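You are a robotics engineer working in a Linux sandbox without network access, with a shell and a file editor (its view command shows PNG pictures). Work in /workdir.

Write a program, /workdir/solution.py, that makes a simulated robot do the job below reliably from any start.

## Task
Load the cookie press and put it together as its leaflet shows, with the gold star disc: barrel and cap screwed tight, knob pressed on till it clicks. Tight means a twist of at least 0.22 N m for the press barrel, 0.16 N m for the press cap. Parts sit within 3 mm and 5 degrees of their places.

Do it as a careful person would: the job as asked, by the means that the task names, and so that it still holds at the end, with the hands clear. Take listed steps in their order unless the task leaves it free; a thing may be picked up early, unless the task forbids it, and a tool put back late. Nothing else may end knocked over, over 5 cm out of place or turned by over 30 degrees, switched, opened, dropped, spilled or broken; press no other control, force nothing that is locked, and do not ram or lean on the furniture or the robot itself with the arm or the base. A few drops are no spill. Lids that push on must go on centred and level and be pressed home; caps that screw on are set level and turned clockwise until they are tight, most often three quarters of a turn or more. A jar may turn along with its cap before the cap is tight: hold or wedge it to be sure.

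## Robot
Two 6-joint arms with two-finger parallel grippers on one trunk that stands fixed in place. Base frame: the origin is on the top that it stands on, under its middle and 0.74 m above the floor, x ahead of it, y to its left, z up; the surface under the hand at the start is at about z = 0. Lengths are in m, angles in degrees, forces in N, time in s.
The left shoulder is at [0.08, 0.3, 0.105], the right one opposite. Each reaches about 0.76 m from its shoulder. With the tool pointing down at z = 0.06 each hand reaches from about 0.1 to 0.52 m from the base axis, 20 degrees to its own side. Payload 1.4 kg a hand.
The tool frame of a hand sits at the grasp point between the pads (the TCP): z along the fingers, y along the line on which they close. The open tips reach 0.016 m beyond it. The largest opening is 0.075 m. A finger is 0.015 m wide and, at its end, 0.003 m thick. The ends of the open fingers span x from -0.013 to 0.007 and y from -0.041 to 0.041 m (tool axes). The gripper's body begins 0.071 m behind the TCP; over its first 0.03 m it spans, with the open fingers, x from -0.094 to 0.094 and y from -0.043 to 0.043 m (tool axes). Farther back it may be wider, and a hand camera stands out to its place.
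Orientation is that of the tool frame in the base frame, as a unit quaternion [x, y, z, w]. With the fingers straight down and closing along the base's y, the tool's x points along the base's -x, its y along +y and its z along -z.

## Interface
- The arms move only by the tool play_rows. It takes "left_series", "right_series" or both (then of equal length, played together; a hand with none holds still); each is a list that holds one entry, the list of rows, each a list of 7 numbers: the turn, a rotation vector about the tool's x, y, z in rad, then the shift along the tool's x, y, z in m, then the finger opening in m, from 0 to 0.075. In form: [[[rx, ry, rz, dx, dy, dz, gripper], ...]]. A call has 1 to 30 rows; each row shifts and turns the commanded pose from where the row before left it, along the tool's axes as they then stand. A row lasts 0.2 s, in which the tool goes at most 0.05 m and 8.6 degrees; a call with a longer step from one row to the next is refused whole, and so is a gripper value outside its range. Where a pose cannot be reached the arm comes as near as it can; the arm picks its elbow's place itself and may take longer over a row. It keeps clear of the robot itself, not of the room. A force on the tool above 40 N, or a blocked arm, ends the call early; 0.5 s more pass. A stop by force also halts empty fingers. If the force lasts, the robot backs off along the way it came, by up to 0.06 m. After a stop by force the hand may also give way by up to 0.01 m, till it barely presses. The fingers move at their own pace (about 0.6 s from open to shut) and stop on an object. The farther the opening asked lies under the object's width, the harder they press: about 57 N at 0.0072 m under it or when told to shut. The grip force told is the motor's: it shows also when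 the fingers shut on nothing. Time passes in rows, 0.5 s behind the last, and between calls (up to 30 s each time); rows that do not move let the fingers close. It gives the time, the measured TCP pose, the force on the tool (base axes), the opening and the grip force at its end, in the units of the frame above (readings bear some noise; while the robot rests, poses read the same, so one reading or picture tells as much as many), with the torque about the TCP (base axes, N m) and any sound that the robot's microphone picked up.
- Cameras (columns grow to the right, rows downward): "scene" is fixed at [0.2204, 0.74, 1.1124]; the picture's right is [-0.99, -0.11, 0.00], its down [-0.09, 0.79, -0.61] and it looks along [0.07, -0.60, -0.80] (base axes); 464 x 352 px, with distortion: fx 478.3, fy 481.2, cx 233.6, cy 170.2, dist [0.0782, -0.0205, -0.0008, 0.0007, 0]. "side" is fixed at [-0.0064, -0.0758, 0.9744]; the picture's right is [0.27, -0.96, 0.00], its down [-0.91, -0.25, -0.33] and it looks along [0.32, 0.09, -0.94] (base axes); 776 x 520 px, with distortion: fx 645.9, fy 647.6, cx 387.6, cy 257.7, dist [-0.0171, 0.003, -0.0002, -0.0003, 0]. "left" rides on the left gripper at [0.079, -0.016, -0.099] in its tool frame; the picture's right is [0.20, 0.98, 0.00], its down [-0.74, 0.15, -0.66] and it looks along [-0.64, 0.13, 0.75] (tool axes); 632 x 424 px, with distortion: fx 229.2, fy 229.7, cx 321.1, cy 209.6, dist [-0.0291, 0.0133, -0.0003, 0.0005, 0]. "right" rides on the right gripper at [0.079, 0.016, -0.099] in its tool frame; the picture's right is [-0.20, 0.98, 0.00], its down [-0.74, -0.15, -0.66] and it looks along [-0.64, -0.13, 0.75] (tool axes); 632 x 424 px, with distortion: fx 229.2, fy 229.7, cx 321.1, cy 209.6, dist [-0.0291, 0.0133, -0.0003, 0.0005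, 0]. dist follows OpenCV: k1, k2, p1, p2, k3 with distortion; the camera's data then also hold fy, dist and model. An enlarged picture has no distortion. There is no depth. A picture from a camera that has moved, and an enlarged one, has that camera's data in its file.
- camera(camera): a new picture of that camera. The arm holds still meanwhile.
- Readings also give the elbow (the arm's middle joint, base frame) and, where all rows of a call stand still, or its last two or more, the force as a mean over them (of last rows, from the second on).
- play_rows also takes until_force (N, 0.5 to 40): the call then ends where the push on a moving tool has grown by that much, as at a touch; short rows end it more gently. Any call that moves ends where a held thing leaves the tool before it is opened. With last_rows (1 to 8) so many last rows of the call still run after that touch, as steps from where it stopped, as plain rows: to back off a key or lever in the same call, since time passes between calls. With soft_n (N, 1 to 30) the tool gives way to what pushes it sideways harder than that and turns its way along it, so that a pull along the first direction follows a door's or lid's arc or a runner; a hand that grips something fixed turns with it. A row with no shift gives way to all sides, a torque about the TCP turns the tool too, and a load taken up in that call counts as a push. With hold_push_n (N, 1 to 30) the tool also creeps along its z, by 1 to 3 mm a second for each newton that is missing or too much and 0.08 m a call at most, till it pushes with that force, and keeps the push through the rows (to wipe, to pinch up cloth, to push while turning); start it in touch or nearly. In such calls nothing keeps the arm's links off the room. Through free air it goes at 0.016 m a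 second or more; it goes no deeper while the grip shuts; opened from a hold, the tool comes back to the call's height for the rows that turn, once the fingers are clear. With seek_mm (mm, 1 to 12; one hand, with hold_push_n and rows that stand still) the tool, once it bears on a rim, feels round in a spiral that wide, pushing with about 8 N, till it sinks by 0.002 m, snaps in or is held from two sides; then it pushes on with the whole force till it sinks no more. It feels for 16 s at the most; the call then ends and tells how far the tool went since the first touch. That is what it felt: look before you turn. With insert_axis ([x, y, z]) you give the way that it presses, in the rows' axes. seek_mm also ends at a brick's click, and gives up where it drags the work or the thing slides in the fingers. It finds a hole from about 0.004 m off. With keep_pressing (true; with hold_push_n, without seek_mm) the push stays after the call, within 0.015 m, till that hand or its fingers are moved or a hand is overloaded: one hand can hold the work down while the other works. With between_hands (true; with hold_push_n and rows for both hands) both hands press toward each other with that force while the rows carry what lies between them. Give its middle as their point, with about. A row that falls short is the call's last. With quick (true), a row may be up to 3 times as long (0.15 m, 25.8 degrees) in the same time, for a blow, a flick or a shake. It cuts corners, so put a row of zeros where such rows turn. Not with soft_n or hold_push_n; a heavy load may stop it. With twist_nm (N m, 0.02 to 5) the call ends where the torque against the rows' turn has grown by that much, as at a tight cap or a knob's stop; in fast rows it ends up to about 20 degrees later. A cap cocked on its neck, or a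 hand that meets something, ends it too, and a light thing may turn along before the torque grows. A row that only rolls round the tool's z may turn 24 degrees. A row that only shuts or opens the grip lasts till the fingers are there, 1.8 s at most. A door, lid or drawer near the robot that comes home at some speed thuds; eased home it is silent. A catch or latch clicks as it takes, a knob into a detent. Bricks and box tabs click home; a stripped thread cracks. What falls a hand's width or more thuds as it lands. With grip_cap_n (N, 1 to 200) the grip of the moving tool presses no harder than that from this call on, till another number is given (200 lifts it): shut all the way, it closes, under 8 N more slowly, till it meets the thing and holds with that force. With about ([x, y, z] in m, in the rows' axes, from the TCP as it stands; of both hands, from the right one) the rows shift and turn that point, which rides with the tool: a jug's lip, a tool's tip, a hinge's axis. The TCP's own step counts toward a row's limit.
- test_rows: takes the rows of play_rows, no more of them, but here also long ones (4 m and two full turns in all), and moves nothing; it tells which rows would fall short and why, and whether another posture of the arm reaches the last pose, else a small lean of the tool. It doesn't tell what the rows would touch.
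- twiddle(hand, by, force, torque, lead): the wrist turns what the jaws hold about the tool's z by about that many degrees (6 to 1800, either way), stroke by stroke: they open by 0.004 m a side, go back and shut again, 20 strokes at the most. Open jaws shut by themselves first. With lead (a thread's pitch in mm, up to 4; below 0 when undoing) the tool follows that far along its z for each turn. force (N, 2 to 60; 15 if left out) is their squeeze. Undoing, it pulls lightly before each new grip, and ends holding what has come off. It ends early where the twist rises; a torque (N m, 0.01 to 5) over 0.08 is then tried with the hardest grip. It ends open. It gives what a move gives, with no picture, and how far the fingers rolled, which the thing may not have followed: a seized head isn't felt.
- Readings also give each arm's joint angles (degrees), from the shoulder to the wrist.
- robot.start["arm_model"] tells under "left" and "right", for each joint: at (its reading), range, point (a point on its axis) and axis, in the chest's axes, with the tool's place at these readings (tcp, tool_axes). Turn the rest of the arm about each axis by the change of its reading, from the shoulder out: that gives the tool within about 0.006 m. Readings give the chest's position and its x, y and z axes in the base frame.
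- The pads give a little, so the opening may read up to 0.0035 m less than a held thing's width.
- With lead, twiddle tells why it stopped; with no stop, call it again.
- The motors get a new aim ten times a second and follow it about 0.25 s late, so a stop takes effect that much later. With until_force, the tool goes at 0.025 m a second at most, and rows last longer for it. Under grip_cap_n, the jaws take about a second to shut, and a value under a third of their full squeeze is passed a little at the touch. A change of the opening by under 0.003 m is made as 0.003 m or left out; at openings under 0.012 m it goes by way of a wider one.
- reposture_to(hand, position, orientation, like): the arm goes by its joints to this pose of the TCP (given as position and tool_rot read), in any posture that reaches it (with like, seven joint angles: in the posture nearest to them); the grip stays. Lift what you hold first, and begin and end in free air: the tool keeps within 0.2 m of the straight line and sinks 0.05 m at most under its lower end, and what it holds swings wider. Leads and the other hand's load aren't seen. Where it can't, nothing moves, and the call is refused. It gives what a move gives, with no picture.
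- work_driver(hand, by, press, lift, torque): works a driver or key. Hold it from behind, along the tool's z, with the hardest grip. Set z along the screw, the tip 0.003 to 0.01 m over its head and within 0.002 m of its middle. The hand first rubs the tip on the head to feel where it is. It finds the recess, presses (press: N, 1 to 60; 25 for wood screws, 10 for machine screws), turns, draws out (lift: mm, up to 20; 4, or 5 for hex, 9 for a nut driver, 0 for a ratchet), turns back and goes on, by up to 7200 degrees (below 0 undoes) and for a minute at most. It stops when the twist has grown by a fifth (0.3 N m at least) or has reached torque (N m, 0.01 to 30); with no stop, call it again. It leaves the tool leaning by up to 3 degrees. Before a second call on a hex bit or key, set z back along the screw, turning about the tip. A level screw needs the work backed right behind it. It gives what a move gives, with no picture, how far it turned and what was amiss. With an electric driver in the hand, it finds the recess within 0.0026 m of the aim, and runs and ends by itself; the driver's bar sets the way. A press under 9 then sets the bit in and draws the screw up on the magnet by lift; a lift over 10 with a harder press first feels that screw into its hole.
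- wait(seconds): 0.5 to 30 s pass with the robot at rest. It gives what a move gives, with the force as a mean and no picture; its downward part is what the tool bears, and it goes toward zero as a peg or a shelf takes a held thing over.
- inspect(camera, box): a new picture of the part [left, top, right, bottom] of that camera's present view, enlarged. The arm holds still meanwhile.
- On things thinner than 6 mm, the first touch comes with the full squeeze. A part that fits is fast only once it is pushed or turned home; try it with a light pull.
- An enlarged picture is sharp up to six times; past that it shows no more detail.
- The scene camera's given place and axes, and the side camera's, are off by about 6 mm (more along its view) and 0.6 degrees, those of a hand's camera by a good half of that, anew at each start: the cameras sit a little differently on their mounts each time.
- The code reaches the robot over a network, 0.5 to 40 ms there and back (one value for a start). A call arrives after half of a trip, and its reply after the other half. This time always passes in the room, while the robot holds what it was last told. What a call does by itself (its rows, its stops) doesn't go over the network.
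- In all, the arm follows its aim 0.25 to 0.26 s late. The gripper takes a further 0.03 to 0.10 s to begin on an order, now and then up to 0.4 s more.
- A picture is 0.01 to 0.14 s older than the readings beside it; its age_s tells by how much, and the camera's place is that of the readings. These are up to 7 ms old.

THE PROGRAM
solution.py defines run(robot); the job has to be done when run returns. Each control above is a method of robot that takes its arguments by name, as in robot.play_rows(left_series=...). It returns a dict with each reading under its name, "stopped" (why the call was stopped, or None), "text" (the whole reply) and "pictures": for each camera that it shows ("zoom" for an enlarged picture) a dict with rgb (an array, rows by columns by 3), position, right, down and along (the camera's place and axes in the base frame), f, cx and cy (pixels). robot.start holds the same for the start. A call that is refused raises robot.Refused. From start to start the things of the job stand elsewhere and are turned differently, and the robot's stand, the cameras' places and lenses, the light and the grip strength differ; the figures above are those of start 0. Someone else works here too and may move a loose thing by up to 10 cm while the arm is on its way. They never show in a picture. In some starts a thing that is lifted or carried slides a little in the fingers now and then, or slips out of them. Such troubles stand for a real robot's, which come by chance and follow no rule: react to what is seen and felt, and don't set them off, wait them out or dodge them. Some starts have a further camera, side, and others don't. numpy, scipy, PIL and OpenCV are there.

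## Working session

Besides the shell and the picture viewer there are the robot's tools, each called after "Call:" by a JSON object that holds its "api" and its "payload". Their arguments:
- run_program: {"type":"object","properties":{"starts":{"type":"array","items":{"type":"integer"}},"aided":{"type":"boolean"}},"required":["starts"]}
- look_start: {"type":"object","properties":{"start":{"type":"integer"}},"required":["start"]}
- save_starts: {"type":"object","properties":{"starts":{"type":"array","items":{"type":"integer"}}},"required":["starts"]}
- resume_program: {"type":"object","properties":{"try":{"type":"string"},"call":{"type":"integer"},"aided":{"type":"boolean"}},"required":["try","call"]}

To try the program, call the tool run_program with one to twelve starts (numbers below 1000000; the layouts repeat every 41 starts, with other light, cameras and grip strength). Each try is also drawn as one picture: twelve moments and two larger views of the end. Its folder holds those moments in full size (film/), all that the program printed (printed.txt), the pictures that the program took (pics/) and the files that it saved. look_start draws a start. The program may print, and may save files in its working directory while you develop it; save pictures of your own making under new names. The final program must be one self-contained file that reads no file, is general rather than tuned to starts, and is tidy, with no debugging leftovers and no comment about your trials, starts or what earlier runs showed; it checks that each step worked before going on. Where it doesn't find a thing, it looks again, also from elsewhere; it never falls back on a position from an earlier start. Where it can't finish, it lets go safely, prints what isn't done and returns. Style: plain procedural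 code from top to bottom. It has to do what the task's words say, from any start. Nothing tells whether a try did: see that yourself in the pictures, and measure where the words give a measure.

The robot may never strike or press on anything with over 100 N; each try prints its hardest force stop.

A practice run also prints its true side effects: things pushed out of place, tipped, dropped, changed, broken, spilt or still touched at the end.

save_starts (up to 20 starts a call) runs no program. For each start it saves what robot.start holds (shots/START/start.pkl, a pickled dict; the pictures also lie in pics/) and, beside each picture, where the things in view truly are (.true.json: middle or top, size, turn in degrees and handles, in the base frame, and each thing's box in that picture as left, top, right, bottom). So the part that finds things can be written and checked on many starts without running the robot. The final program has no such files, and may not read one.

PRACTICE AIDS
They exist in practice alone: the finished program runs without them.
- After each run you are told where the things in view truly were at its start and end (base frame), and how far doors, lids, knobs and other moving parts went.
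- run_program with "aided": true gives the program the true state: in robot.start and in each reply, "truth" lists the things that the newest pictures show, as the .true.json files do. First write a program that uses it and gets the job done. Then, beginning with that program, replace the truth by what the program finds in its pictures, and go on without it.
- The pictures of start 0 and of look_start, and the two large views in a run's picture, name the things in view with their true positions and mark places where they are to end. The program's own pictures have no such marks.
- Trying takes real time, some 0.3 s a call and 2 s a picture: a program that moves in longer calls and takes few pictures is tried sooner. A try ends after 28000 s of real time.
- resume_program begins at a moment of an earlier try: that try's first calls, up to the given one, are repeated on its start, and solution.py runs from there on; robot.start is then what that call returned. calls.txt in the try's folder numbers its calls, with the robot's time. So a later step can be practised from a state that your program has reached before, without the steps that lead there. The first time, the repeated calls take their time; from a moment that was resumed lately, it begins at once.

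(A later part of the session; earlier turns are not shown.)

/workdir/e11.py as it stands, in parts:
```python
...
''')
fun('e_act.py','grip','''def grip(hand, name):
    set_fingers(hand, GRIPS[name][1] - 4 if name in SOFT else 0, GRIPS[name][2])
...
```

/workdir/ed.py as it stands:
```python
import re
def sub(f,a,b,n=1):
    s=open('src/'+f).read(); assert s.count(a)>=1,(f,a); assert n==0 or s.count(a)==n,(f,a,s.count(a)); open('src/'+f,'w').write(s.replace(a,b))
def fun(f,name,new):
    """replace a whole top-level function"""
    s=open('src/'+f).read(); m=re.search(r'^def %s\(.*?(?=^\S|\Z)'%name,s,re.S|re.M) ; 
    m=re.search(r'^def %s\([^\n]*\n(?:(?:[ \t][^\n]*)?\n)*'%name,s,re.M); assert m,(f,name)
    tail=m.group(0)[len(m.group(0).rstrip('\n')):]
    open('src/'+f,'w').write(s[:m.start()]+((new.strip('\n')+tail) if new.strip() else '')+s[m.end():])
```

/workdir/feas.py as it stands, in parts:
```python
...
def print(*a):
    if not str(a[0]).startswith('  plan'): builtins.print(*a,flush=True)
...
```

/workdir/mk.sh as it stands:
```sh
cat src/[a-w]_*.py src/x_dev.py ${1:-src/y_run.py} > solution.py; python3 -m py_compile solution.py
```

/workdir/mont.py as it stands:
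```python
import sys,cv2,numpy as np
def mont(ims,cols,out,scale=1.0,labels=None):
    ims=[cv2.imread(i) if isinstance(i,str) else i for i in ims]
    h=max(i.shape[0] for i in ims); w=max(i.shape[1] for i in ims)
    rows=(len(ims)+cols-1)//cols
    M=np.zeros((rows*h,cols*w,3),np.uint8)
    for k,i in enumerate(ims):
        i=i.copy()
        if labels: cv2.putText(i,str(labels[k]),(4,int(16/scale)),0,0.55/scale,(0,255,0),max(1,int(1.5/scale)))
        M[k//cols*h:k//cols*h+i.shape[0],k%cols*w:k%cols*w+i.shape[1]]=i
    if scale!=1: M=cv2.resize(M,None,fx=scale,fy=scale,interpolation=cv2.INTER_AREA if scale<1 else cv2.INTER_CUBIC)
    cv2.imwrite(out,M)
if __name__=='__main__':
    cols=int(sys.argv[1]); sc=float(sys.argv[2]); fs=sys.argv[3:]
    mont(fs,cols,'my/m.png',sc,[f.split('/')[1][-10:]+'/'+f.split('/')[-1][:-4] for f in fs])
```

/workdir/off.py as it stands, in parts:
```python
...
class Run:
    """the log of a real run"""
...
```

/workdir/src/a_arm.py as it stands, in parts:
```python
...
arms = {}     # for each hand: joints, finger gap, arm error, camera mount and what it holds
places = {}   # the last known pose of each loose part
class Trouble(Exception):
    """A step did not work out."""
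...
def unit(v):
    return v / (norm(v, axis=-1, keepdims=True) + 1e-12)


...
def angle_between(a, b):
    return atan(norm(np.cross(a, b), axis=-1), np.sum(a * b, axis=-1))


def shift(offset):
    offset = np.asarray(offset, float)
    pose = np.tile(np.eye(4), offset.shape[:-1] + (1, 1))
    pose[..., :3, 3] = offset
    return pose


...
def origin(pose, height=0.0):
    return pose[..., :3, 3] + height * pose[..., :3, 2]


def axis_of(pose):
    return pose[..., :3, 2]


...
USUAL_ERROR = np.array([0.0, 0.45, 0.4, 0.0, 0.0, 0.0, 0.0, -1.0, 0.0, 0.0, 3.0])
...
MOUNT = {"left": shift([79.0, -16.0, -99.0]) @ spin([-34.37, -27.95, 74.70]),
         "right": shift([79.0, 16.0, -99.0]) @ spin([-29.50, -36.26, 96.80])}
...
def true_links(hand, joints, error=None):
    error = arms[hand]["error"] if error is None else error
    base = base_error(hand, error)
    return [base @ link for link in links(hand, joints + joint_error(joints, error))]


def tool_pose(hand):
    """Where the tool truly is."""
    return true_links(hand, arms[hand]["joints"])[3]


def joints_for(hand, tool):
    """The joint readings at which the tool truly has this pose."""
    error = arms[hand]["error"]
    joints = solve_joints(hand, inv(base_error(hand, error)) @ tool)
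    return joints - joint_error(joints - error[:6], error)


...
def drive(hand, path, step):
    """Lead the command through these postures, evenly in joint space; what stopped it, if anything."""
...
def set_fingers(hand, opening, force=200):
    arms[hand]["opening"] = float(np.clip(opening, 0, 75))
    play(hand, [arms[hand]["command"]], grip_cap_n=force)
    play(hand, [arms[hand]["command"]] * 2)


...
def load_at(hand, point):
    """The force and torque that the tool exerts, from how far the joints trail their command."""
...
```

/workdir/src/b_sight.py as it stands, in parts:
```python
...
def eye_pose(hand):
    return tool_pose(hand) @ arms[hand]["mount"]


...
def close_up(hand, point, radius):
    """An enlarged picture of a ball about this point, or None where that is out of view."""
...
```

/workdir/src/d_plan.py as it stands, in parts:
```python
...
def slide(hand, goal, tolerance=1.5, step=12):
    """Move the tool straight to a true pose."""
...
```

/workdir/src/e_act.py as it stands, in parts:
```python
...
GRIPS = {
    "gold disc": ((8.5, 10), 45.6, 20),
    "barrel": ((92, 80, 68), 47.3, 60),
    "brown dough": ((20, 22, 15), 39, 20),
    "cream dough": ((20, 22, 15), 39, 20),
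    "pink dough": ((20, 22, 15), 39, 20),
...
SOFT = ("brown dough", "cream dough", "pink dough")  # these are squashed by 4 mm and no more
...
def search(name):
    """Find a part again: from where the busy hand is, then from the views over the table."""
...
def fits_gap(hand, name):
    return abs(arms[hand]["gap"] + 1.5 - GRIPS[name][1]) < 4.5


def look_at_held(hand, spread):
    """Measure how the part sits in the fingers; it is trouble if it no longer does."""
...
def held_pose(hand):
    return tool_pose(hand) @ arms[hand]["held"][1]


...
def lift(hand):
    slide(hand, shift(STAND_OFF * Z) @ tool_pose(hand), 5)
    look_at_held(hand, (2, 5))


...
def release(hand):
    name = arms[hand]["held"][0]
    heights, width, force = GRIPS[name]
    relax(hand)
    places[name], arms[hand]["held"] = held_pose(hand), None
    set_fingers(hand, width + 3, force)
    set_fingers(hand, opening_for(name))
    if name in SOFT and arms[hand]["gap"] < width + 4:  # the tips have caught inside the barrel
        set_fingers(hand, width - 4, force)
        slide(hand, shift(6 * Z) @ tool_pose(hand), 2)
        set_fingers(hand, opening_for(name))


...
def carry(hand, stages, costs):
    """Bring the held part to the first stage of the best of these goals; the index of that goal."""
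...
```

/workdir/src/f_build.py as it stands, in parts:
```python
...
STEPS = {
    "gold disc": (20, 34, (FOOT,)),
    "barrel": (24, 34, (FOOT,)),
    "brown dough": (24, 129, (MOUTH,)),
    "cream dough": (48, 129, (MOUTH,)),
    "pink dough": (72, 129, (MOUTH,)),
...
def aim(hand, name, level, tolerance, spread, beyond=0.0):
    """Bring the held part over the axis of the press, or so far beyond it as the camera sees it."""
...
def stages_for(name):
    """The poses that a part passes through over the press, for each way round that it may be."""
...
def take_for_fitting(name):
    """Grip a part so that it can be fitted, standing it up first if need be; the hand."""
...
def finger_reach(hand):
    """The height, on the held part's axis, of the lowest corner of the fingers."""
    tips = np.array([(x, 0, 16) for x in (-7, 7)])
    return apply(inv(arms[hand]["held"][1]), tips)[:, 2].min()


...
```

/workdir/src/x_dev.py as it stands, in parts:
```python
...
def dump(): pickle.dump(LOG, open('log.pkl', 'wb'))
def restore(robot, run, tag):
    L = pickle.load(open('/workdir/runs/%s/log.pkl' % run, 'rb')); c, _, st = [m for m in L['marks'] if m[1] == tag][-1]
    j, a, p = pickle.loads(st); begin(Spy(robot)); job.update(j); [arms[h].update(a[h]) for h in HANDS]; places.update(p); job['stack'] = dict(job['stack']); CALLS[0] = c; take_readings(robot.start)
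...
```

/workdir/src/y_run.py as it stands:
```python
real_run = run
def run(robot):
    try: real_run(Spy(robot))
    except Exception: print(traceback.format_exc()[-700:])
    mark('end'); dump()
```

View /workdir/my/m.png

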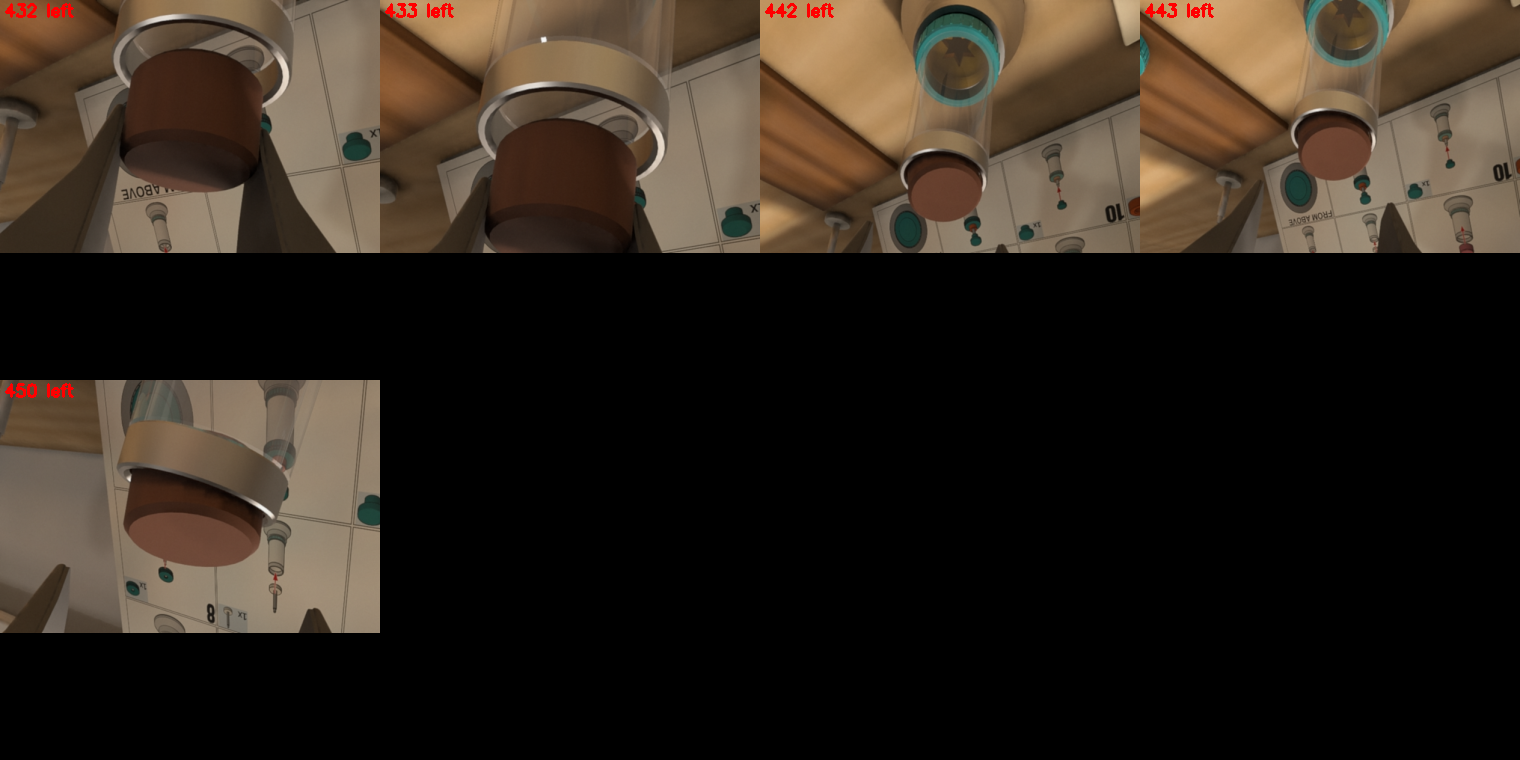

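```bash
cd /workdir && cat > t48.py <<'EOF'
# held dough: first (from the grasp) against last measured pose, in the camera's terms
from off import *
A=[]
for d in sys.argv[1:]:
    r=Run(d); M={m[1]:m[0] for m in r.marks}; prev='barrel'
    for name in SOFT:
        if prev not in M: break
        a,b=M[prev],M.get(name,9999); prev=name
        P=[l for l in r.pics if a<l['call']<=b and l['held'] and l['held'][0]==name]
        if not P: continue
        # only the first carry
        Q=[P[0]]
        for l in P[1:]:
            if l['call']-Q[-1]['call']>14: break
            Q.append(l)
        g0,g1=Q[0]['held'][1],Q[-1]['held'][1]; h=Q[0]['hand']
        v=unit(origin(g0,12)-origin(MOUNT[h])); up=axis_of(g1); away=unit(v-up*(v@up))
        dm=origin(g1,12)-origin(g0,12); db=origin(g1)-origin(g0)
        tilt=np.degrees((axis_of(g1)-axis_of(g0))@away)
        A.append((dm@v,dm@away,dm@up,db@away,tilt,Q[-1]['gap']))
        print(d.ljust(12),name[:5],h[0],'along view %.1f  away %.1f up %.1f | bottom away %.1f tilt away %.1f gap %.1f'%A[-1], 'dip %.0f'%np.degrees(np.arcsin(-v@up)))
A=np.array(A); print(A.mean(0),A.std(0))
EOF
R=$(cd runs; ls -d 042_* 043_* 044_* | tr '\n' ' '); python3 t48.py $R
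```

```text
042_start10  brown l along view -0.1  away -0.0 up 0.1 | bottom away 0.0 tilt away -0.1 gap 34.6 dip 26
042_start10  cream l along view -0.3  away -0.1 up 0.5 | bottom away -0.1 tilt away -0.1 gap 35.2 dip 25
042_start10  pink  l along view 0.5  away 0.5 up -0.2 | bottom away 0.6 tilt away -0.6 gap 34.9 dip 26
042_start12  brown l along view 0.3  away 0.2 up -0.3 | bottom away 0.2 tilt away 0.1 gap 34.6 dip 19
042_start12  cream r along view 0.0  away 0.3 up 0.7 | bottom away 0.4 tilt away -0.2 gap 34.6 dip 25
042_start12  pink  l along view 0.6  away 0.8 up 0.7 | bottom away 0.7 tilt away 0.8 gap 34.6 dip 17
042_start13  brown l along view 0.5  away 0.6 up 0.0 | bottom away 0.6 tilt away -0.1 gap 35.0 dip 32
042_start13  cream l along view 0.2  away 0.4 up 0.3 | bottom away 0.4 tilt away 0.0 gap 34.7 dip 32
042_start13  pink  l along view 0.8  away 1.0 up 0.2 | bottom away 1.0 tilt away -0.3 gap 34.7 dip 26
042_start14  brown l along view -0.4  away -0.2 up 0.5 | bottom away -0.2 tilt away -0.0 gap 34.8 dip 25
042_start14  cream r along view 0.4  away 0.6 up 0.4 | bottom away 0.6 tilt away -0.0 gap 34.8 dip 25
042_start14  pink  l along view 0.0  away -0.1 up -0.4 | bottom away -0.1 tilt away 0.1 gap 34.8 dip 18
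042_start8   brown l along view 0.1  away 0.2 up 0.1 | bottom away 0.2 tilt away -0.2 gap 35.2 dip 32
042_start8   cream l along view -0.2  away 0.1 up 0.6 | bottom away 0.1 tilt away -0.1 gap 35.0 dip 32
042_start8   pink  l along view 0.5  away 0.5 up 0.0 | bottom away 0.5 tilt away -0.0 gap 35.4 dip 32
042_start9   brown r along view 0.3  away 0.5 up 0.3 | bottom away 0.5 tilt away -0.1 gap 34.6 dip 26
042_start9   cream l along view -0.3  away -0.4 up -0.1 | bottom away -0.5 tilt away 0.2 gap 34.2 dip 32
042_start9   pink  l along view 0.2  away 0.4 up 0.2 | bottom away 0.4 tilt away -0.1 gap 35.2 dip 32
043_start17  brown r along view 1.0  away 1.1 up 0.0 | bottom away 1.1 tilt away -0.1 gap 34.6 dip 19
043_start17  cream l along view 0.5  away 0.7 up 0.1 | bottom away 0.7 tilt away -0.1 gap 34.8 dip 33
043_start17  pink  l along view 0.3  away 0.5 up 0.4 | bottom away 0.5 tilt away -0.0 gap 34.8 dip 25
043_start18  brown l along view 0.9  away 1.3 up 0.5 | bottom away 1.3 tilt away -0.2 gap 34.6 dip 26
043_start18  cream l along view -0.3  away -0.3 up -0.0 | bottom away -0.3 tilt away -0.0 gap 34.4 dip 32
043_start18  pink  r along view -0.3  away -0.1 up 0.4 | bottom away -0.1 tilt away -0.0 gap 34.8 dip 25
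043_start20  brown r along view 0.0  away 0.2 up 0.3 | bottom away 0.2 tilt away -0.1 gap 34.3 dip 26
043_start20  cream l along view -0.4  away -0.3 up 0.4 | bottom away -0.2 tilt away -0.1 gap 34.8 dip 25
043_start20  pink  l along view 0.0  away 0.1 up 0.2 | bottom away 0.1 tilt away -0.1 gap 34.8 dip 25
043_start21  brown l along view 0.0  away -0.0 up -0.1 | bottom away -0.0 tilt away -0.2 gap 34.9 dip 32
043_start21  cream l along view -0.1  away 0.2 up 0.4 | bottom away 0.2 tilt away -0.1 gap 34.6 dip 33
043_start21  pink  l along view 0.3  away 0.5 up 0.1 | bottom away 0.4 tilt away 0.0 gap 34.9 dip 31
043_start22  brown l along view 0.3  away 0.4 up 0.2 | bottom away 0.4 tilt away -0.1 gap 34.9 dip 26
043_start22  cream l along view 0.5  away 0.8 up 0.6 | bottom away 0.9 tilt away -0.2 gap 34.8 dip 26
043_start22  pink  r along view -0.4  away -0.2 up 0.6 | bottom away -0.2 tilt away -0.0 gap 34.9 dip 19
043_start24  brown l along view 0.0  away 0.2 up 0.3 | bottom away 0.1 tilt away 0.1 gap 34.7 dip 26
043_start24  cream l along view 0.0  away 0.2 up 0.3 | bottom away 0.2 tilt away -0.0 gap 34.7 dip 32
043_start24  pink  l along view 0.0  away -0.2 up -0.4 | bottom away -0.2 tilt away 0.0 gap 34.7 dip 32
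044_start25  brown l along view 0.1  away 0.3 up 0.3 | bottom away 0.3 tilt away -0.2 gap 34.9 dip 25
044_start26  brown l along view 0.2  away 0.2 up -0.1 | bottom away 0.2 tilt away -0.0 gap 34.0 dip 25
044_start26  cream l along view 0.0  away 0.2 up 0.2 | bottom away 0.2 tilt away -0.1 gap 33.8 dip 32
044_start26  pink  l along view 0.1  away 0.2 up 0.2 | bottom away 0.3 tilt away -0.5 gap 35.0 dip 26
044_start27  brown l along view -0.6  away -0.6 up -0.0 | bottom away -0.6 tilt away -0.2 gap 34.5 dip 25
044_start27  cream l along view 0.3  away 0.4 up 0.2 | bottom away 0.5 tilt away -0.2 gap 34.8 dip 26
044_start27  pink  l along view -0.2  away -0.2 up 0.1 | bottom away -0.2 tilt away 0.1 gap 34.8 dip 25
044_start28  brown r along view 0.2  away 0.3 up 0.2 | bottom away 0.3 tilt away -0.0 gap 34.2 dip 19
044_start28  cream r along view 0.4  away 0.5 up 0.2 | bottom away 0.5 tilt away -0.1 gap 35.4 dip 26
044_start28  pink  r along view 0.3  away 0.4 up -0.1 | bottom away 0.4 tilt away -0.0 gap 35.1 dip 32
044_start29  brown r along view -0.3  away -0.6 up -0.6 | bottom away -0.5 tilt away -0.1 gap 34.9 dip 25
044_start29  cream r along view 0.7  away 1.0 up 0.7 | bottom away 1.0 tilt away -0.2 gap 34.6 dip 19
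044_start29  pink  r along view 0.5  away 0.7 up 0.3 | bottom away 0.7 tilt away -0.0 gap 34.6 dip 18
044_start30  brown l along view 0.3  away 0.5 up 0.3 | bottom away 0.6 tilt away -0.1 gap 34.6 dip 32
044_start30  cream l along view -0.1  away -0.2 up -0.1 | bottom away -0.2 tilt away -0.0 gap 34.6 dip 32
044_start30  pink  r along view 0.6  away 0.8 up 0.4 | bottom away 0.8 tilt away -0.1 gap 34.8 dip 19
[ 0.16  0.27  0.2   0.28 -0.07 34.74] [0.35 0.42 0.29 0.42 0.18 0.3 ]
```

```bash
cd /workdir && cat > e13.py <<'EOF'
from ed import *
sub('e_act.py','dough": ((20, 22, 15), 39, 20)','dough": ((22, 20, 15), 39, 20)',3)
fun('e_act.py','grip','''
def squeeze(hand, name):
    """Shut the fingers on a part; on dough in small steps, since a long one overshoots and dents it."""
    width, force = GRIPS[name][1:]
    for opening in (width + 2.6, width - 0.7, width - 4) if name in SOFT else (0,):
        set_fingers(hand, opening, force)


def grip(hand, name):
    squeeze(hand, name)
    if not fits_gap(hand, name):
        raise Trouble(f"the fingers have not closed on the {name}")
    arms[hand]["held"] = name, inv(tool_pose(hand)) @ places.pop(name)
''')
sub('e_act.py','''        set_fingers(hand, width - 4, force)
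        slide''','''        squeeze(hand, name)
        slide''')
sub('e_act.py','''    heights, width, force = GRIPS[name]
    relax''','''    width, force = GRIPS[name][1:]
    relax''')
fun('e_act.py','lower','''
def lower(hand, start, depth, make_up=0):
    """Go gently straight down from a pose, by this much or till it bears; how far it got.
    Friction holds the hand back a little, which so many further steps of 1 mm may make up for."""
    depths = np.linspace(0, depth, int(depth / 2) + 2)[1:]
    legs = np.split(depths, range(3, len(depths), 3)) + [np.array([depth + 1 + k]) for k in range(make_up)]
    lead = 0.6 * (arms[hand]["command"] - arms[hand]["joints"])  # the share that isn't friction
    for leg in legs:
        stopped = drive(hand, joints_for(hand, shift(-leg[:, None] * Z) @ start) + lead, 3)
        if stopped:
            raise Trouble(f"the {hand} hand was stopped on its way down: {stopped}")
        reached = origin(start)[2] - origin(tool_pose(hand))[2]
        if leg[-1] - reached > 6 or reached > depth - 0.7:
            break
    print("  lower %.1f" % depth, origin(tool_pose(hand)) - origin(start), load_at(hand, origin(start)), "%.1f" % (leg[-1] - depth))  # DEV
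    return reached
''')
EOF
python3 e13.py
cat > x_exp.py <<'EOF'
def run(robot):
    try:
        restore(robot, RUN, TAG)
        seat, mouth, shape = STEPS[name]
        hand = take_for_fitting(name)
        lift(hand)
        carry(hand, stages_for(name)[:2], 0)
        aim(hand, name, mouth + 14, 2.0, 4)
        for beyond in (0, -1, 1, -2, 2, -3, 3):
            level = mouth + 3
            start = aim(hand, name, level, 0.7, 1.5, beyond)
            way = level - mouth - 3.5 + finger_reach(hand)
            g0 = arms[hand]['held'][1]; away = unit((origin(held_pose(hand)) - origin(eye_pose(hand))) * [1, 1, 0])
            p0 = origin(start @ g0)
            reached = lower(hand, start, way, 4)
            moved = (origin(held_pose(hand)) - p0)
            ld = load_at(hand, origin(start))[2]
            held = look_at_held(hand, (2, 6)); low = (np.degrees(axis_of(held) @ away), (origin(held) - p0) @ away)
            slide(hand, shift((origin(start) - origin(tool_pose(hand)) + 1) * Z) @ tool_pose(hand), 3)
            look_at_held(hand, (2, 6)); g1 = arms[hand]['held'][1]
            builtins.print('beyond %d way %.1f reached %.1f moved away %.1f side %.1f load %.1f | low: tilt %.1f away %.1f | after: turned %.1f shifted %.1f' % (beyond, way, reached, moved @ away, moved @ np.cross(Z, away), ld, *low, angle_between(axis_of(g0), axis_of(g1)), norm(origin(g1, 20) - origin(g0, 20))))
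    except Exception: builtins.print(traceback.format_exc()[-900:])
    dump()
RUN, TAG, name = '044_start29', 'cream dough', 'pink dough'
EOF
sh mk.sh x_exp.py
```

```text
(no output)
```

Call:
{"api": "resume_program", "payload": {"try": "044_start29", "call": 450}}

```text
start 29: the program ran to its end; ended at 500 s after 40 calls; force stops 0; side effects: press berry is still touched; picture: runs/048_start29/film.png
truly, at the start (base frame, m): cookie press foot middle [0.324, -0.06, 0.017], turned -57.0 degrees; gold star disc middle [0.341, 0.07, 0.02], turned -92.0 degrees; brown dough round middle [0.206, 0.148, 0.018], turned -114.0 degrees; cream dough round middle [0.344, 0.15, 0.022], turned -92.0 degrees; pink dough round middle [0.279, 0.225, 0.012], turned -163.0 degrees; press plunger middle [0.461, -0.389, 0.045], turned -131.0 degrees; orange stop collar middle [0.35, -0.33, 0.017], turned -90.0 degrees; press barrel middle [0.183, -0.169, 0.026], turned 56.0 degrees; press cap middle [0.35, -0.245, 0.018], turned -90.0 degrees; plunger knob middle [0.285, -0.167, 0.015], turned -44.0 degrees; press parts board middle [0.355, -0.28, 0.005], turned -90.0 degrees; dough board middle [0.343, 0.11, 0.009], turned -92.0 degrees; black cross disc middle [0.423, 0.067, 0.02], turned -92.0 degrees; cookie press leaflet middle [0.607, -0.105, 0.133], turned -87.0 degrees; silver sun disc middle [0.259, 0.073, 0.02], turned -92.0 degrees
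truly, at the end (base frame, m): cookie press foot middle [0.332, -0.047, 0.017], turned -81.0 degrees; gold star disc middle [0.331, -0.047, 0.022], turned -124.0 degrees; brown dough round middle [0.331, -0.048, 0.036], turned 152.0 degrees; cream dough round middle [0.332, -0.048, 0.06], turned -135.0 degrees; pink dough round middle [0.333, -0.047, 0.135], turned 175.0 degrees; press plunger middle [0.461, -0.389, 0.045], turned -131.0 degrees; orange stop collar middle [0.35, -0.33, 0.017], turned -90.0 degrees; press barrel middle [0.332, -0.047, 0.077], turned -158.0 degrees; press cap middle [0.35, -0.245, 0.018], turned -90.0 degrees; plunger knob middle [0.285, -0.167, 0.015], turned -44.0 degrees; silver sun disc middle [0.259, 0.073, 0.02], turned -92.0 degrees; black cross disc middle [0.423, 0.067, 0.02], turned -92.0 degrees; dough board middle [0.343, 0.11, 0.009], turned -92.0 degrees; press parts board middle [0.355, -0.28, 0.005], turned -90.0 degrees; cookie press leaflet middle [0.607, -0.105, 0.133], turned -87.0 degrees
Traceback (most recent call last):
  File "solution.py", line 1990, in run
    held = look_at_held(hand, (2, 6)); low = (np.degrees(axis_of(held) @ away), (origin(held) - p0) @ away)
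  File "solution.py", line 1251, in look_at_held
    raise Trouble(f"the {name} is not in the fingers")
<run_path>.Trouble: the pink dough is not in the fingers
```

```bash
cd /workdir && cat runs/048_start29/dev.txt | cut -c1-160; python3 - <<'EOF'
s=open('x_exp.py').read()
s=s.replace("held = look_at_held(hand, (2, 6)); low = (np.degrees(axis_of(held) @ away), (origin(held) - p0) @ away)","close_up(hand, origin(held_pose(hand), 8), 34); low = (0, 0)")
open('x_exp.py','w').write(s)
EOF
sh mk.sh x_exp.py
```

```text
  plan pink dough ('right', [65.0, 47.0, 67.0, 35.0, -0.0, 2.0], 38, 22) 2.6 0
  see pink dough 0.75 [0.25 4.69 2.92] 0.9
  see pink dough 0.73 [ 1.6  -0.63  0.09] 0.0
  [467] stopped in row 1 (right hand): the held thing left the tool; the commanded pose is now the measured one | stopped in row 1 (right hand): the held thing 
  press mouth 0.79 [333.7  -44.79   0.77] [ 1.09 -0.03]
  aim 143 [ 0.39 -2.99 -6.9 ] 0.61
  press mouth 0.72 [332.67 -44.77   0.7 ] [1.23 0.02]
  aim 143 [-0.24 -0.41 -1.3 ] 0.16
  press mouth 0.71 [332.64 -44.8    0.74] [1.24 0.03]
  aim 132 [ -0.35  -0.41 -12.27] 0.14
  press mouth 0.7 [332.93 -44.78   0.99] [1.31 0.02]
  aim 132 [0.08 0.03 0.06] 0.06
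  lower 8.9 [-1.16 -0.44 -8.8 ] [ 1.05  0.58 -1.25  0.05 -0.04  0.03] 3.0
  held pink dough 0.42 [ 7.17 -1.36 27.53] [-0.54 -0.01 -0.84] was [12.16 -0.41 23.9 ] gap 34.2
  held pink dough 0.42 [ 6.9  -1.39 27.87] [-0.54 -0.01 -0.84] was [12.16 -0.41 23.9 ] gap 34.2
```

Call:
{"api": "resume_program", "payload": {"try": "044_start29", "call": 450}}

```text
start 29: the program ran to its end; ended at 609 s after 215 calls; force stops 0; side effects: press berry is still touched; picture: runs/049_start29/film.png
truly, at the start (base frame, m): cookie press foot middle [0.324, -0.06, 0.017], turned -57.0 degrees; gold star disc middle [0.341, 0.07, 0.02], turned -92.0 degrees; brown dough round middle [0.206, 0.148, 0.018], turned -114.0 degrees; cream dough round middle [0.344, 0.15, 0.022], turned -92.0 degrees; pink dough round middle [0.279, 0.225, 0.012], turned -163.0 degrees; press plunger middle [0.461, -0.389, 0.045], turned -131.0 degrees; orange stop collar middle [0.35, -0.33, 0.017], turned -90.0 degrees; press barrel middle [0.183, -0.169, 0.026], turned 56.0 degrees; press cap middle [0.35, -0.245, 0.018], turned -90.0 degrees; plunger knob middle [0.285, -0.167, 0.015], turned -44.0 degrees; press parts board middle [0.355, -0.28, 0.005], turned -90.0 degrees; dough board middle [0.343, 0.11, 0.009], turned -92.0 degrees; black cross disc middle [0.423, 0.067, 0.02], turned -92.0 degrees; cookie press leaflet middle [0.607, -0.105, 0.133], turned -87.0 degrees; silver sun disc middle [0.259, 0.073, 0.02], turned -92.0 degrees
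truly, at the end (base frame, m): cookie press foot middle [0.332, -0.047, 0.017], turned -81.0 degrees; brown dough round middle [0.331, -0.048, 0.036], turned 152.0 degrees; cream dough round middle [0.332, -0.048, 0.06], turned -135.0 degrees; pink dough round middle [0.332, -0.048, 0.142], turned 175.0 degrees; press plunger middle [0.461, -0.389, 0.045], turned -131.0 degrees; orange stop collar middle [0.35, -0.33, 0.017], turned -90.0 degrees; press barrel middle [0.332, -0.047, 0.076], turned -158.0 degrees; press cap middle [0.35, -0.245, 0.018], turned -90.0 degrees; plunger knob middle [0.285, -0.167, 0.015], turned -44.0 degrees; silver sun disc middle [0.259, 0.073, 0.02], turned -92.0 degrees; black cross disc middle [0.423, 0.067, 0.02], turned -92.0 degrees; dough board middle [0.343, 0.11, 0.009], turned -92.0 degrees; press parts board middle [0.355, -0.28, 0.005], turned -90.0 degrees; cookie press leaflet middle [0.607, -0.105, 0.133], turned -87.0 degrees
beyond 0 way 11.6 reached 10.9 moved away -1.3 side 0.9 load 0.3 | low: tilt 0.0 away 0.0 | after: turned 0.4 shifted 0.0
beyond -1 way 11.6 reached 11.0 moved away -0.4 side 1.4 load 0.0 | low: tilt 0.0 away 0.0 | after: turned 0.8 shifted 0.1
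beyond 1 way 11.6 reached 11.2 moved away -3.2 side 0.6 load -0.9 | low: tilt 0.0 away 0.0 | after: turned 15.8 shifted 1.7
beyond -2 way 11.1 reached 11.5 moved away -0.2 side -0.3 load 0.8 | low: tilt 0.0 away 0.0 | after: turned 0.1 shifted 0.1
beyond 2 way 11.1 reached 11.7 moved away -3.0 side 0.9 load 0.2 | low: tilt 0.0 away 0.0 | after: turned 1.5 shifted 0.2
beyond -3 way 11.0 reached 10.6 moved away 0.2 side 0.8 load 0.2 | low: tilt 0.0 away 0.0 | after: turned 0.1 shifted 0.1
beyond 3 way 11.0 reached 13.0 moved away -3.5 side 0.0 load 0.3 | low: tilt 0.0 away 0.0 | after: turned 1.7 shifted 0.3
```

```bash
cd /workdir && cat runs/049_start29/dev.txt | cut -c1-140 | grep -v "^  \[" | tail -62
```

```text
  press mouth 0.75 [332.51 -44.76   0.85] [1.26 0.01]
  aim 143 [ 0.77  0.27 -5.24] 0.29
  press mouth 0.72 [332.74 -44.64   1.05] [1.26 0.07]
  aim 143 [ 0.31  0.79 -0.05] 0.04
  press mouth 0.72 [332.72 -44.63   1.03] [1.27 0.06]
  aim 132 [  0.17   0.76 -11.07] 0.04
  press mouth 0.72 [331.96 -44.51   0.64] [1.36 0.07]
  aim 132 [-1.47 -0.2  -0.46] 0.12
  press mouth 0.7 [331.69 -43.9    0.82] [1.29 0.08]
  aim 132 [-0.06  0.93  0.56] 0.29
  press mouth 0.72 [331.37 -43.67   0.74] [1.33 0.11]
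  aim 132 [-0.37  0.16  0.46] 0.02
  lower 11.6 [ -1.51   0.   -10.91] [ 0.09  0.08  0.3  -0.01 -0.   -0.01] 0.0
  press mouth 0.71 [331.54 -43.86   0.7 ] [1.32 0.14]
  aim 132 [ 1.11 -0.69 -1.98] 0.27
  press mouth 0.71 [331.55 -44.08   0.55] [1.3  0.14]
  aim 132 [ 0.14 -0.47 -0.35] 0.24
  lower 11.6 [ -1.     1.03 -11.01] [ 0.47 -0.19  0.03  0.08  0.04  0.07] 0.0
  press mouth 0.71 [331.62 -43.93   0.79] [1.31 0.14]
  aim 132 [ 2.97  0.44 -1.6 ] 0.48
  press mouth 0.72 [332.05 -44.34   0.84] [1.28 0.06]
  aim 132 [ 0.7  -1.08  0.21] 0.15
  press mouth 0.73 [332.76 -44.92   0.83] [1.29 0.04]
  aim 132 [ 0.53 -0.4   0.39] 0.07
  lower 11.6 [ -2.85  -1.13 -11.22] [ 1.29  0.37 -0.93  0.07  0.02  0.11] 2.0
  held pink dough 0.78 [10.62 -0.44 27.1 ] [-0.36  0.   -0.93] was [14.31 -0.46 25.68] gap 34.2
  press mouth 0.7 [332.7  -45.45   0.63] [1.34 0.09]
  aim 132 [-3.19 -3.07 -4.72] 15.54
  press mouth 0.66 [332.69 -45.24   1.64] [1.18 0.24]
  aim 132 [-0.57  0.35  1.26] 0.23
  lower 11.1 [  0.04  -0.27 -11.55] [-0.   -0.34  0.85  0.04  0.02  0.06] 0.0
  press mouth 0.66 [332.45 -43.76   1.66] [1.03 0.17]
  aim 132 [ 3.03  3.12 -0.55] 0.18
  press mouth 0.72 [331.9  -44.6    1.39] [1.22 0.42]
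  aim 132 [ 0.72 -1.13  0.23] 0.22
  press mouth 0.72 [332.58 -45.57   1.5 ] [1.26 0.45]
  aim 132 [ 1.05 -0.86  0.01] 0.04
  press mouth 0.71 [332.94 -45.66   1.9 ] [1.27 0.36]
  aim 132 [0.52 0.04 0.3 ] 0.17
  lower 11.1 [ -2.83  -0.48 -11.68] [ 0.76 -0.14  0.15  0.07  0.06  0.06] 0.0
  press mouth 0.67 [331.65 -44.19   1.68] [1.25 0.34]
  aim 132 [-1.22 -0.48  0.86] 0.61
  press mouth 0.62 [334.   -46.46   1.26] [0.96 0.84]
  aim 132 [ 1.94 -1.37 -0.57] 0.52
  press mouth 0.67 [333.12 -45.92   1.29] [1.21 0.5 ]
  aim 132 [-0.45 -0.54  0.1 ] 0.32
  press mouth 0.65 [332.73 -45.22   1.52] [1.14 0.45]
  aim 132 [-0.22  0.47  0.29] 0.23
  lower 11.0 [ -0.28   0.69 -10.64] [ 0.29 -0.36  0.24  0.04  0.03  0.02] 1.0
  press mouth 0.64 [332.21 -44.94   1.18] [1.01 0.66]
  aim 132 [6.54 3.23 0.27] 0.19
  press mouth 0.71 [332.41 -45.79   1.61] [1.3  0.58]
  aim 132 [ 0.82 -1.41  0.47] 0.19
  press mouth 0.69 [331.58 -44.18   2.02] [1.3 0.3]
  aim 132 [-0.82  1.26 -0.45] 0.42
  press mouth 0.71 [331.79 -45.12   1.66] [1.41 0.41]
  aim 132 [ 0.41 -0.95 -0.06] 0.18
  press mouth 0.71 [332.35 -45.48   1.67] [1.44 0.39]
  aim 132 [ 0.96 -0.12 -0.18] 0.32
  press mouth 0.7 [332.58 -45.42   1.91] [1.31 0.31]
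  aim 132 [-0.21 -0.28 -0.02] 0.06
  lower 11.0 [ -2.69  -1.47 -13.  ] [ 0.76 -0.07  0.32  0.05  0.04  0.05] 0.0
```

```bash
cd /workdir && cat > t49.py <<'EOF'
# how far the hand is pushed along the view while a part is lowered onto the press
from off import *
import re
out={}
for d in sys.argv[1:]:
    r=Run(d); M={m[1]:m[0] for m in r.marks}; txt=open(r.d+'dev.txt').read()
    parts=re.split(r'== call \d+ ([a-z ]+?) cpu \d+\n',txt)
    for body,name in zip(parts[0::2],parts[1::2]):
        if name not in STEPS: continue
        m=re.search(r'aim [^\n]*\n  lower ([\d.]+) \[([^\]]*)\]',body)
        if not m: continue
        mv=np.array(m.group(2).split(),float)
        a=max([c for c in M.values() if c<M[name]])
        P=[l for l in r.pics if a<l['call']<=M[name] and 'aim' in l['by']]
        l=P[1]; h=l['hand']; T=true_links(h,l['q'],USUAL_ERROR)[3]
        away=unit((origin(T@l['held'][1])-origin(T@MOUNT[h]))*[1,1,0])
        out.setdefault(name,[]).append((mv@away,mv@np.cross(Z,away),-mv[2]-float(m.group(1)),h=='left'))
for n,v in out.items():
    v=np.array(v); print(n.ljust(12),'away %.2f +- %.2f side %.2f +- %.2f short %.1f'%(v[:,0].mean(),v[:,0].std(),v[:,1].mean(),v[:,1].std(),v[:,2].mean()),' '.join('%.1f'%x for x in v[:,0]))
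EOF
R=$(cd runs; ls -d 041_* 042_* 043_* 044_* | tr '\n' ' '); python3 t49.py $R
```

```text
gold disc    away 0.17 +- 0.57 side 0.07 +- 0.57 short -0.6 0.7 0.8 0.1 0.8 -0.2 -0.1 -1.0 -0.1 0.5 0.3 -0.2 1.1 0.2 0.9 -0.3 -0.2 -0.3 0.6 -0.7 0.6 0.9 0.3 -0.8 0.4
barrel       away -0.15 +- 0.51 side 0.09 +- 0.57 short -3.9 -0.3 -0.8 -0.1 0.7 -0.5 -0.7 0.7 -0.4 0.1 -1.3 0.5 -0.5 0.4 0.5 0.1 -0.3 -0.1 -0.1 0.1 0.1 -1.1 -0.4 -0.6 -0.0
brown dough  away -0.36 +- 0.45 side 0.05 +- 0.60 short -0.5 -0.4 0.7 0.4 0.0 -0.5 -0.8 -0.4 -0.7 -0.5 -0.5 0.1 -0.9 -0.8 -1.2 -0.7 -0.0 -0.3 -0.6 0.3 0.1 -0.6 -0.5 -0.5
cream dough  away -0.37 +- 0.47 side -0.05 +- 0.45 short -0.3 -0.1 -0.2 -0.3 -0.8 -2.0 -0.4 -0.5 0.2 -0.5 -0.7 0.2 -0.3 -0.3 -0.3 0.2 -0.5 -0.7 0.2 -0.4 -1.0 -0.0 -0.3 -0.1
pink dough   away -0.29 +- 0.58 side 0.04 +- 0.66 short -0.8 -0.2 -1.8 -0.5 -0.6 -0.5 -0.3 -0.2 0.8 -0.4 0.1 -0.8 0.1 -0.6 -0.3 0.0 0.6 -0.6 -0.9 -0.5 0.4 0.0 0.6 -1.0
plunger      away 0.83 +- 0.70 side 0.11 +- 0.61 short -3.2 0.0 1.4 -0.4 1.3 1.2 -0.8 -0.3 1.4 1.1 -0.2 1.6 0.5 1.5 0.9 1.5 1.4 0.8 1.5 1.5 0.8 1.1 0.6 0.6
cap          away -0.77 +- 0.85 side 0.43 +- 0.84 short -6.0 -0.8 -0.7 -1.1 0.2 -0.2 1.7 -0.1 -2.1 -1.0 -1.7 -0.7 -2.4 -0.6 -0.4 -0.5 -1.0 -1.3 -0.8 -0.1 -0.7 -0.2 -1.1 -2.1
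collar       away 0.74 +- 0.80 side 0.13 +- 0.78 short -4.1 -0.4 1.2 1.2 1.5 0.9 0.3 1.4 1.1 1.7 -0.8 0.1 0.8 0.7 -0.1 -0.1 1.4 1.5 1.2 -1.2 0.9 1.8 1.5 0.5
knob         away 0.39 +- 0.91 side 0.12 +- 0.63 short -10.9 -1.3 -0.3 1.4 1.3 0.5 0.9 -0.6 2.9 0.8 -0.2 -0.9 1.1 1.1 0.2 -0.7 0.3 0.2 0.1 1.5 -0.1 0.3 0.8 -0.2
```

```bash
cd /workdir && python3 - <<'EOF'
s=open('x_exp.py').read()
s=s.replace("for beyond in (0, -1, 1, -2, 2, -3, 3):","for beyond in (-1, -2, -3, 0, -4, 1, -5):")
s=s.replace("'044_start29', 'cream dough', 'pink dough'","'044_start27', 'brown dough', 'cream dough'")
s=s.replace("close_up(hand, origin(held_pose(hand), 8), 34); low = (0, 0)","low = (0, beyond + moved @ away)")
open('x_exp.py','w').write(s)
EOF
sh mk.sh x_exp.py
```

```text
(no output)
```

Call:
{"api": "resume_program", "payload": {"try": "044_start27", "call": 400}}

```text
start 27: the program ran to its end; ended at 526 s after 174 calls; force stops 0; side effects: press vanilla is still touched; picture: runs/050_start27/film.png
truly, at the start (base frame, m): cookie press foot middle [0.342, -0.05, 0.017], turned -55.0 degrees; gold star disc middle [0.292, 0.121, 0.02], turned -91.0 degrees; brown dough round middle [0.233, 0.262, 0.017], turned 171.0 degrees; cream dough round middle [0.331, 0.205, 0.022], turned 27.0 degrees; pink dough round middle [0.304, 0.288, 0.012], turned -84.0 degrees; press plunger middle [0.454, -0.296, 0.042], turned -106.0 degrees; orange stop collar middle [0.3, -0.28, 0.017], turned -90.0 degrees; press barrel middle [0.215, -0.097, 0.029], turned 96.0 degrees; press cap middle [0.349, -0.194, 0.018], turned -135.0 degrees; plunger knob middle [0.207, -0.339, 0.015], turned 43.0 degrees; press parts board middle [0.305, -0.23, 0.005],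 turned -90.0 degrees; black cross disc middle [0.374, 0.12, 0.02], turned -91.0 degrees; dough board middle [0.293, 0.161, 0.009], turned -91.0 degrees; silver sun disc middle [0.21, 0.122, 0.02], turned -91.0 degrees; cookie press leaflet middle [0.559, -0.006, 0.133], turned -87.0 degrees
truly, at the end (base frame, m): cookie press foot middle [0.343, -0.045, 0.017], turned -70.0 degrees; brown dough round middle [0.343, -0.046, 0.036], turned 53.0 degrees; cream dough round middle [0.343, -0.045, 0.146], turned 15.0 degrees; pink dough round middle [0.304, 0.288, 0.012], turned -84.0 degrees; press plunger middle [0.454, -0.296, 0.042], turned -106.0 degrees; orange stop collar middle [0.3, -0.28, 0.017], turned -90.0 degrees; press barrel middle [0.343, -0.045, 0.076], turned -128.0 degrees; press cap middle [0.349, -0.194, 0.018], turned -135.0 degrees; plunger knob middle [0.207, -0.339, 0.015], turned 43.0 degrees; black cross disc middle [0.374, 0.12, 0.02], turned -91.0 degrees; cookie press leaflet middle [0.559, -0.006, 0.133], turned -87.0 degrees; press parts board middle [0.305, -0.23, 0.005], turned -90.0 degrees; silver sun disc middle [0.21, 0.122, 0.02], turned -91.0 degrees; dough board middle [0.293, 0.161, 0.009], turned -91.0 degrees
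beyond -1 way 10.1 reached 10.1 moved away -0.5 side 0.1 load -0.2 | low: tilt 0.0 away -1.5 | after: turned 0.1 shifted 0.1
beyond -2 way 10.2 reached 10.7 moved away 0.1 side -0.1 load -0.2 | low: tilt 0.0 away -1.9 | after: turned 0.1 shifted 0.1
beyond -3 way 10.1 reached 11.2 moved away 0.6 side 0.1 load -0.0 | low: tilt 0.0 away -2.4 | after: turned 0.1 shifted 0.0
beyond 0 way 10.1 reached 12.1 moved away -0.5 side -0.1 load 0.4 | low: tilt 0.0 away -0.5 | after: turned 0.0 shifted 0.1
beyond -4 way 10.1 reached 10.3 moved away 1.1 side -0.3 load -0.3 | low: tilt 0.0 away -2.9 | after: turned 0.2 shifted 0.0
beyond 1 way 10.1 reached 12.4 moved away -2.0 side 1.0 load -0.0 | low: tilt 0.0 away -1.0 | after: turned 6.2 shifted 0.8
beyond -5 way 10.1 reached 9.9 moved away 2.1 side -0.3 load 0.4 | low: tilt 0.0 away -2.9 | after: turned 0.3 shifted 0.1
```

```bash
cd /workdir && grep "== call" runs/044_start28/dev.txt runs/044_start25/dev.txt | head -20; python3 - <<'EOF'
s=open('x_exp.py').read()
s=s.replace("'044_start27', 'brown dough', 'cream dough'","'044_start25', 'barrel', 'brown dough'")
open('x_exp.py','w').write(s)
EOF
sh mk.sh x_exp.py
```

```text
runs/044_start28/dev.txt:== call 121 surveyed cpu 48
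runs/044_start28/dev.txt:== call 159 gold disc cpu 52
runs/044_start28/dev.txt:== call 390 barrel cpu 73
runs/044_start28/dev.txt:== call 428 brown dough cpu 78
runs/044_start28/dev.txt:== call 469 cream dough cpu 82
runs/044_start28/dev.txt:== call 503 pink dough cpu 87
runs/044_start28/dev.txt:== call 545 plunger cpu 91
runs/044_start28/dev.txt:== call 708 cap cpu 99
runs/044_start28/dev.txt:== call 752 collar cpu 104
runs/044_start28/dev.txt:== call 844 knob cpu 111
runs/044_start28/dev.txt:== call 846 end cpu 111
runs/044_start25/dev.txt:== call 128 surveyed cpu 49
runs/044_start25/dev.txt:== call 165 gold disc cpu 54
runs/044_start25/dev.txt:== call 403 barrel cpu 70
runs/044_start25/dev.txt:== call 612 end cpu 88
```

Call:
{"api": "resume_program", "payload": {"try": "044_start25", "call": 403}}

```text
start 25: the program ran to its end; ended at 626 s after 296 calls; force stops 0; side effects: press cocoa is still touched; picture: runs/051_start25/film.png
truly, at the start (base frame, m): cookie press foot middle [0.394, -0.061, 0.017], turned -75.0 degrees; gold star disc middle [0.355, 0.08, 0.02], turned -90.0 degrees; brown dough round middle [0.235, 0.22, 0.017], turned 41.0 degrees; cream dough round middle [0.355, 0.16, 0.022], turned -90.0 degrees; pink dough round middle [0.492, 0.212, 0.017], turned 7.0 degrees; press plunger middle [0.511, -0.378, 0.042], turned 68.0 degrees; orange stop collar middle [0.309, -0.313, 0.017], turned 151.0 degrees; press barrel middle [0.417, -0.344, 0.035], turned -89.0 degrees; press cap middle [0.312, -0.231, 0.018], turned -145.0 degrees; plunger knob middle [0.279, -0.047, 0.015], turned 178.0 degrees; press parts board middle [0.355, -0.28, 0.005], turned -90.0 degrees; dough board middle [0.355, 0.12,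 0.009], turned -90.0 degrees; black cross disc middle [0.437, 0.08, 0.02], turned -90.0 degrees; silver sun disc middle [0.273, 0.08, 0.02], turned -90.0 degrees; cookie press leaflet middle [0.621, -0.09, 0.133], turned -92.0 degrees
truly, at the end (base frame, m): cookie press foot middle [0.407, -0.048, 0.017], turned -147.0 degrees; gold star disc middle [0.407, -0.049, 0.022], turned 177.0 degrees; brown dough round middle [0.41, -0.047, 0.145], turned -64.0 degrees; cream dough round middle [0.355, 0.16, 0.022], turned -90.0 degrees; pink dough round middle [0.493, 0.212, 0.017], turned 7.0 degrees; press plunger middle [0.511, -0.378, 0.042], turned 68.0 degrees; orange stop collar middle [0.309, -0.313, 0.017], turned 151.0 degrees; press barrel middle [0.407, -0.048, 0.077], turned -55.0 degrees; press cap middle [0.312, -0.231, 0.018], turned -145.0 degrees; plunger knob middle [0.279, -0.047, 0.015], turned 178.0 degrees; black cross disc middle [0.437, 0.08, 0.02], turned -90.0 degrees; cookie press leaflet middle [0.621, -0.09, 0.133], turned -92.0 degrees; silver sun disc middle [0.273, 0.08, 0.02], turned -90.0 degrees; dough board middle [0.355, 0.12, 0.009], turned -90.0 degrees; press parts board middle [0.355, -0.28, 0.005], turned -90.0 degrees
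beyond -1 way 10.0 reached 10.9 moved away 0.4 side 0.6 load 0.0 | low: tilt 0.0 away -0.6 | after: turned 0.1 shifted 0.0
beyond -2 way 10.0 reached 11.3 moved away -0.2 side 0.1 load 0.7 | low: tilt 0.0 away -2.2 | after: turned 1.1 shifted 0.1
beyond -3 way 10.1 reached 10.1 moved away 1.1 side 1.8 load 0.7 | low: tilt 0.0 away -1.9 | after: turned 0.3 shifted 0.2
beyond 0 way 10.1 reached 10.8 moved away -0.8 side 0.7 load 0.4 | low: tilt 0.0 away -0.8 | after: turned 5.9 shifted 0.7
beyond -4 way 9.8 reached 10.2 moved away 1.5 side 0.9 load 0.6 | low: tilt 0.0 away -2.5 | after: turned 0.4 shifted 0.1
beyond 1 way 9.8 reached 9.4 moved away -1.4 side 1.1 load -0.5 | low: tilt 0.0 away -0.4 | after: turned 12.7 shifted 1.5
Traceback (most recent call last):
  File "solution.py", line 1983, in run
    start = aim(hand, name, level, 0.7, 1.5, beyond)
  File "solution.py", line 1502, in aim
    slide(hand, goal, 0.8 * tolerance)
    ~~~~~^^^^^^^^^^^^^^^^^^^^^^^^^^^^^
  File "solution.py", line 1087, in slide
    path = straight_path(hand, goal)
  File "solution.py", line 1081, in straight_path
    raise Trouble(f"the {hand} arm can't reach that far")
<run_path>.Trouble: the left arm can't reach that far
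```

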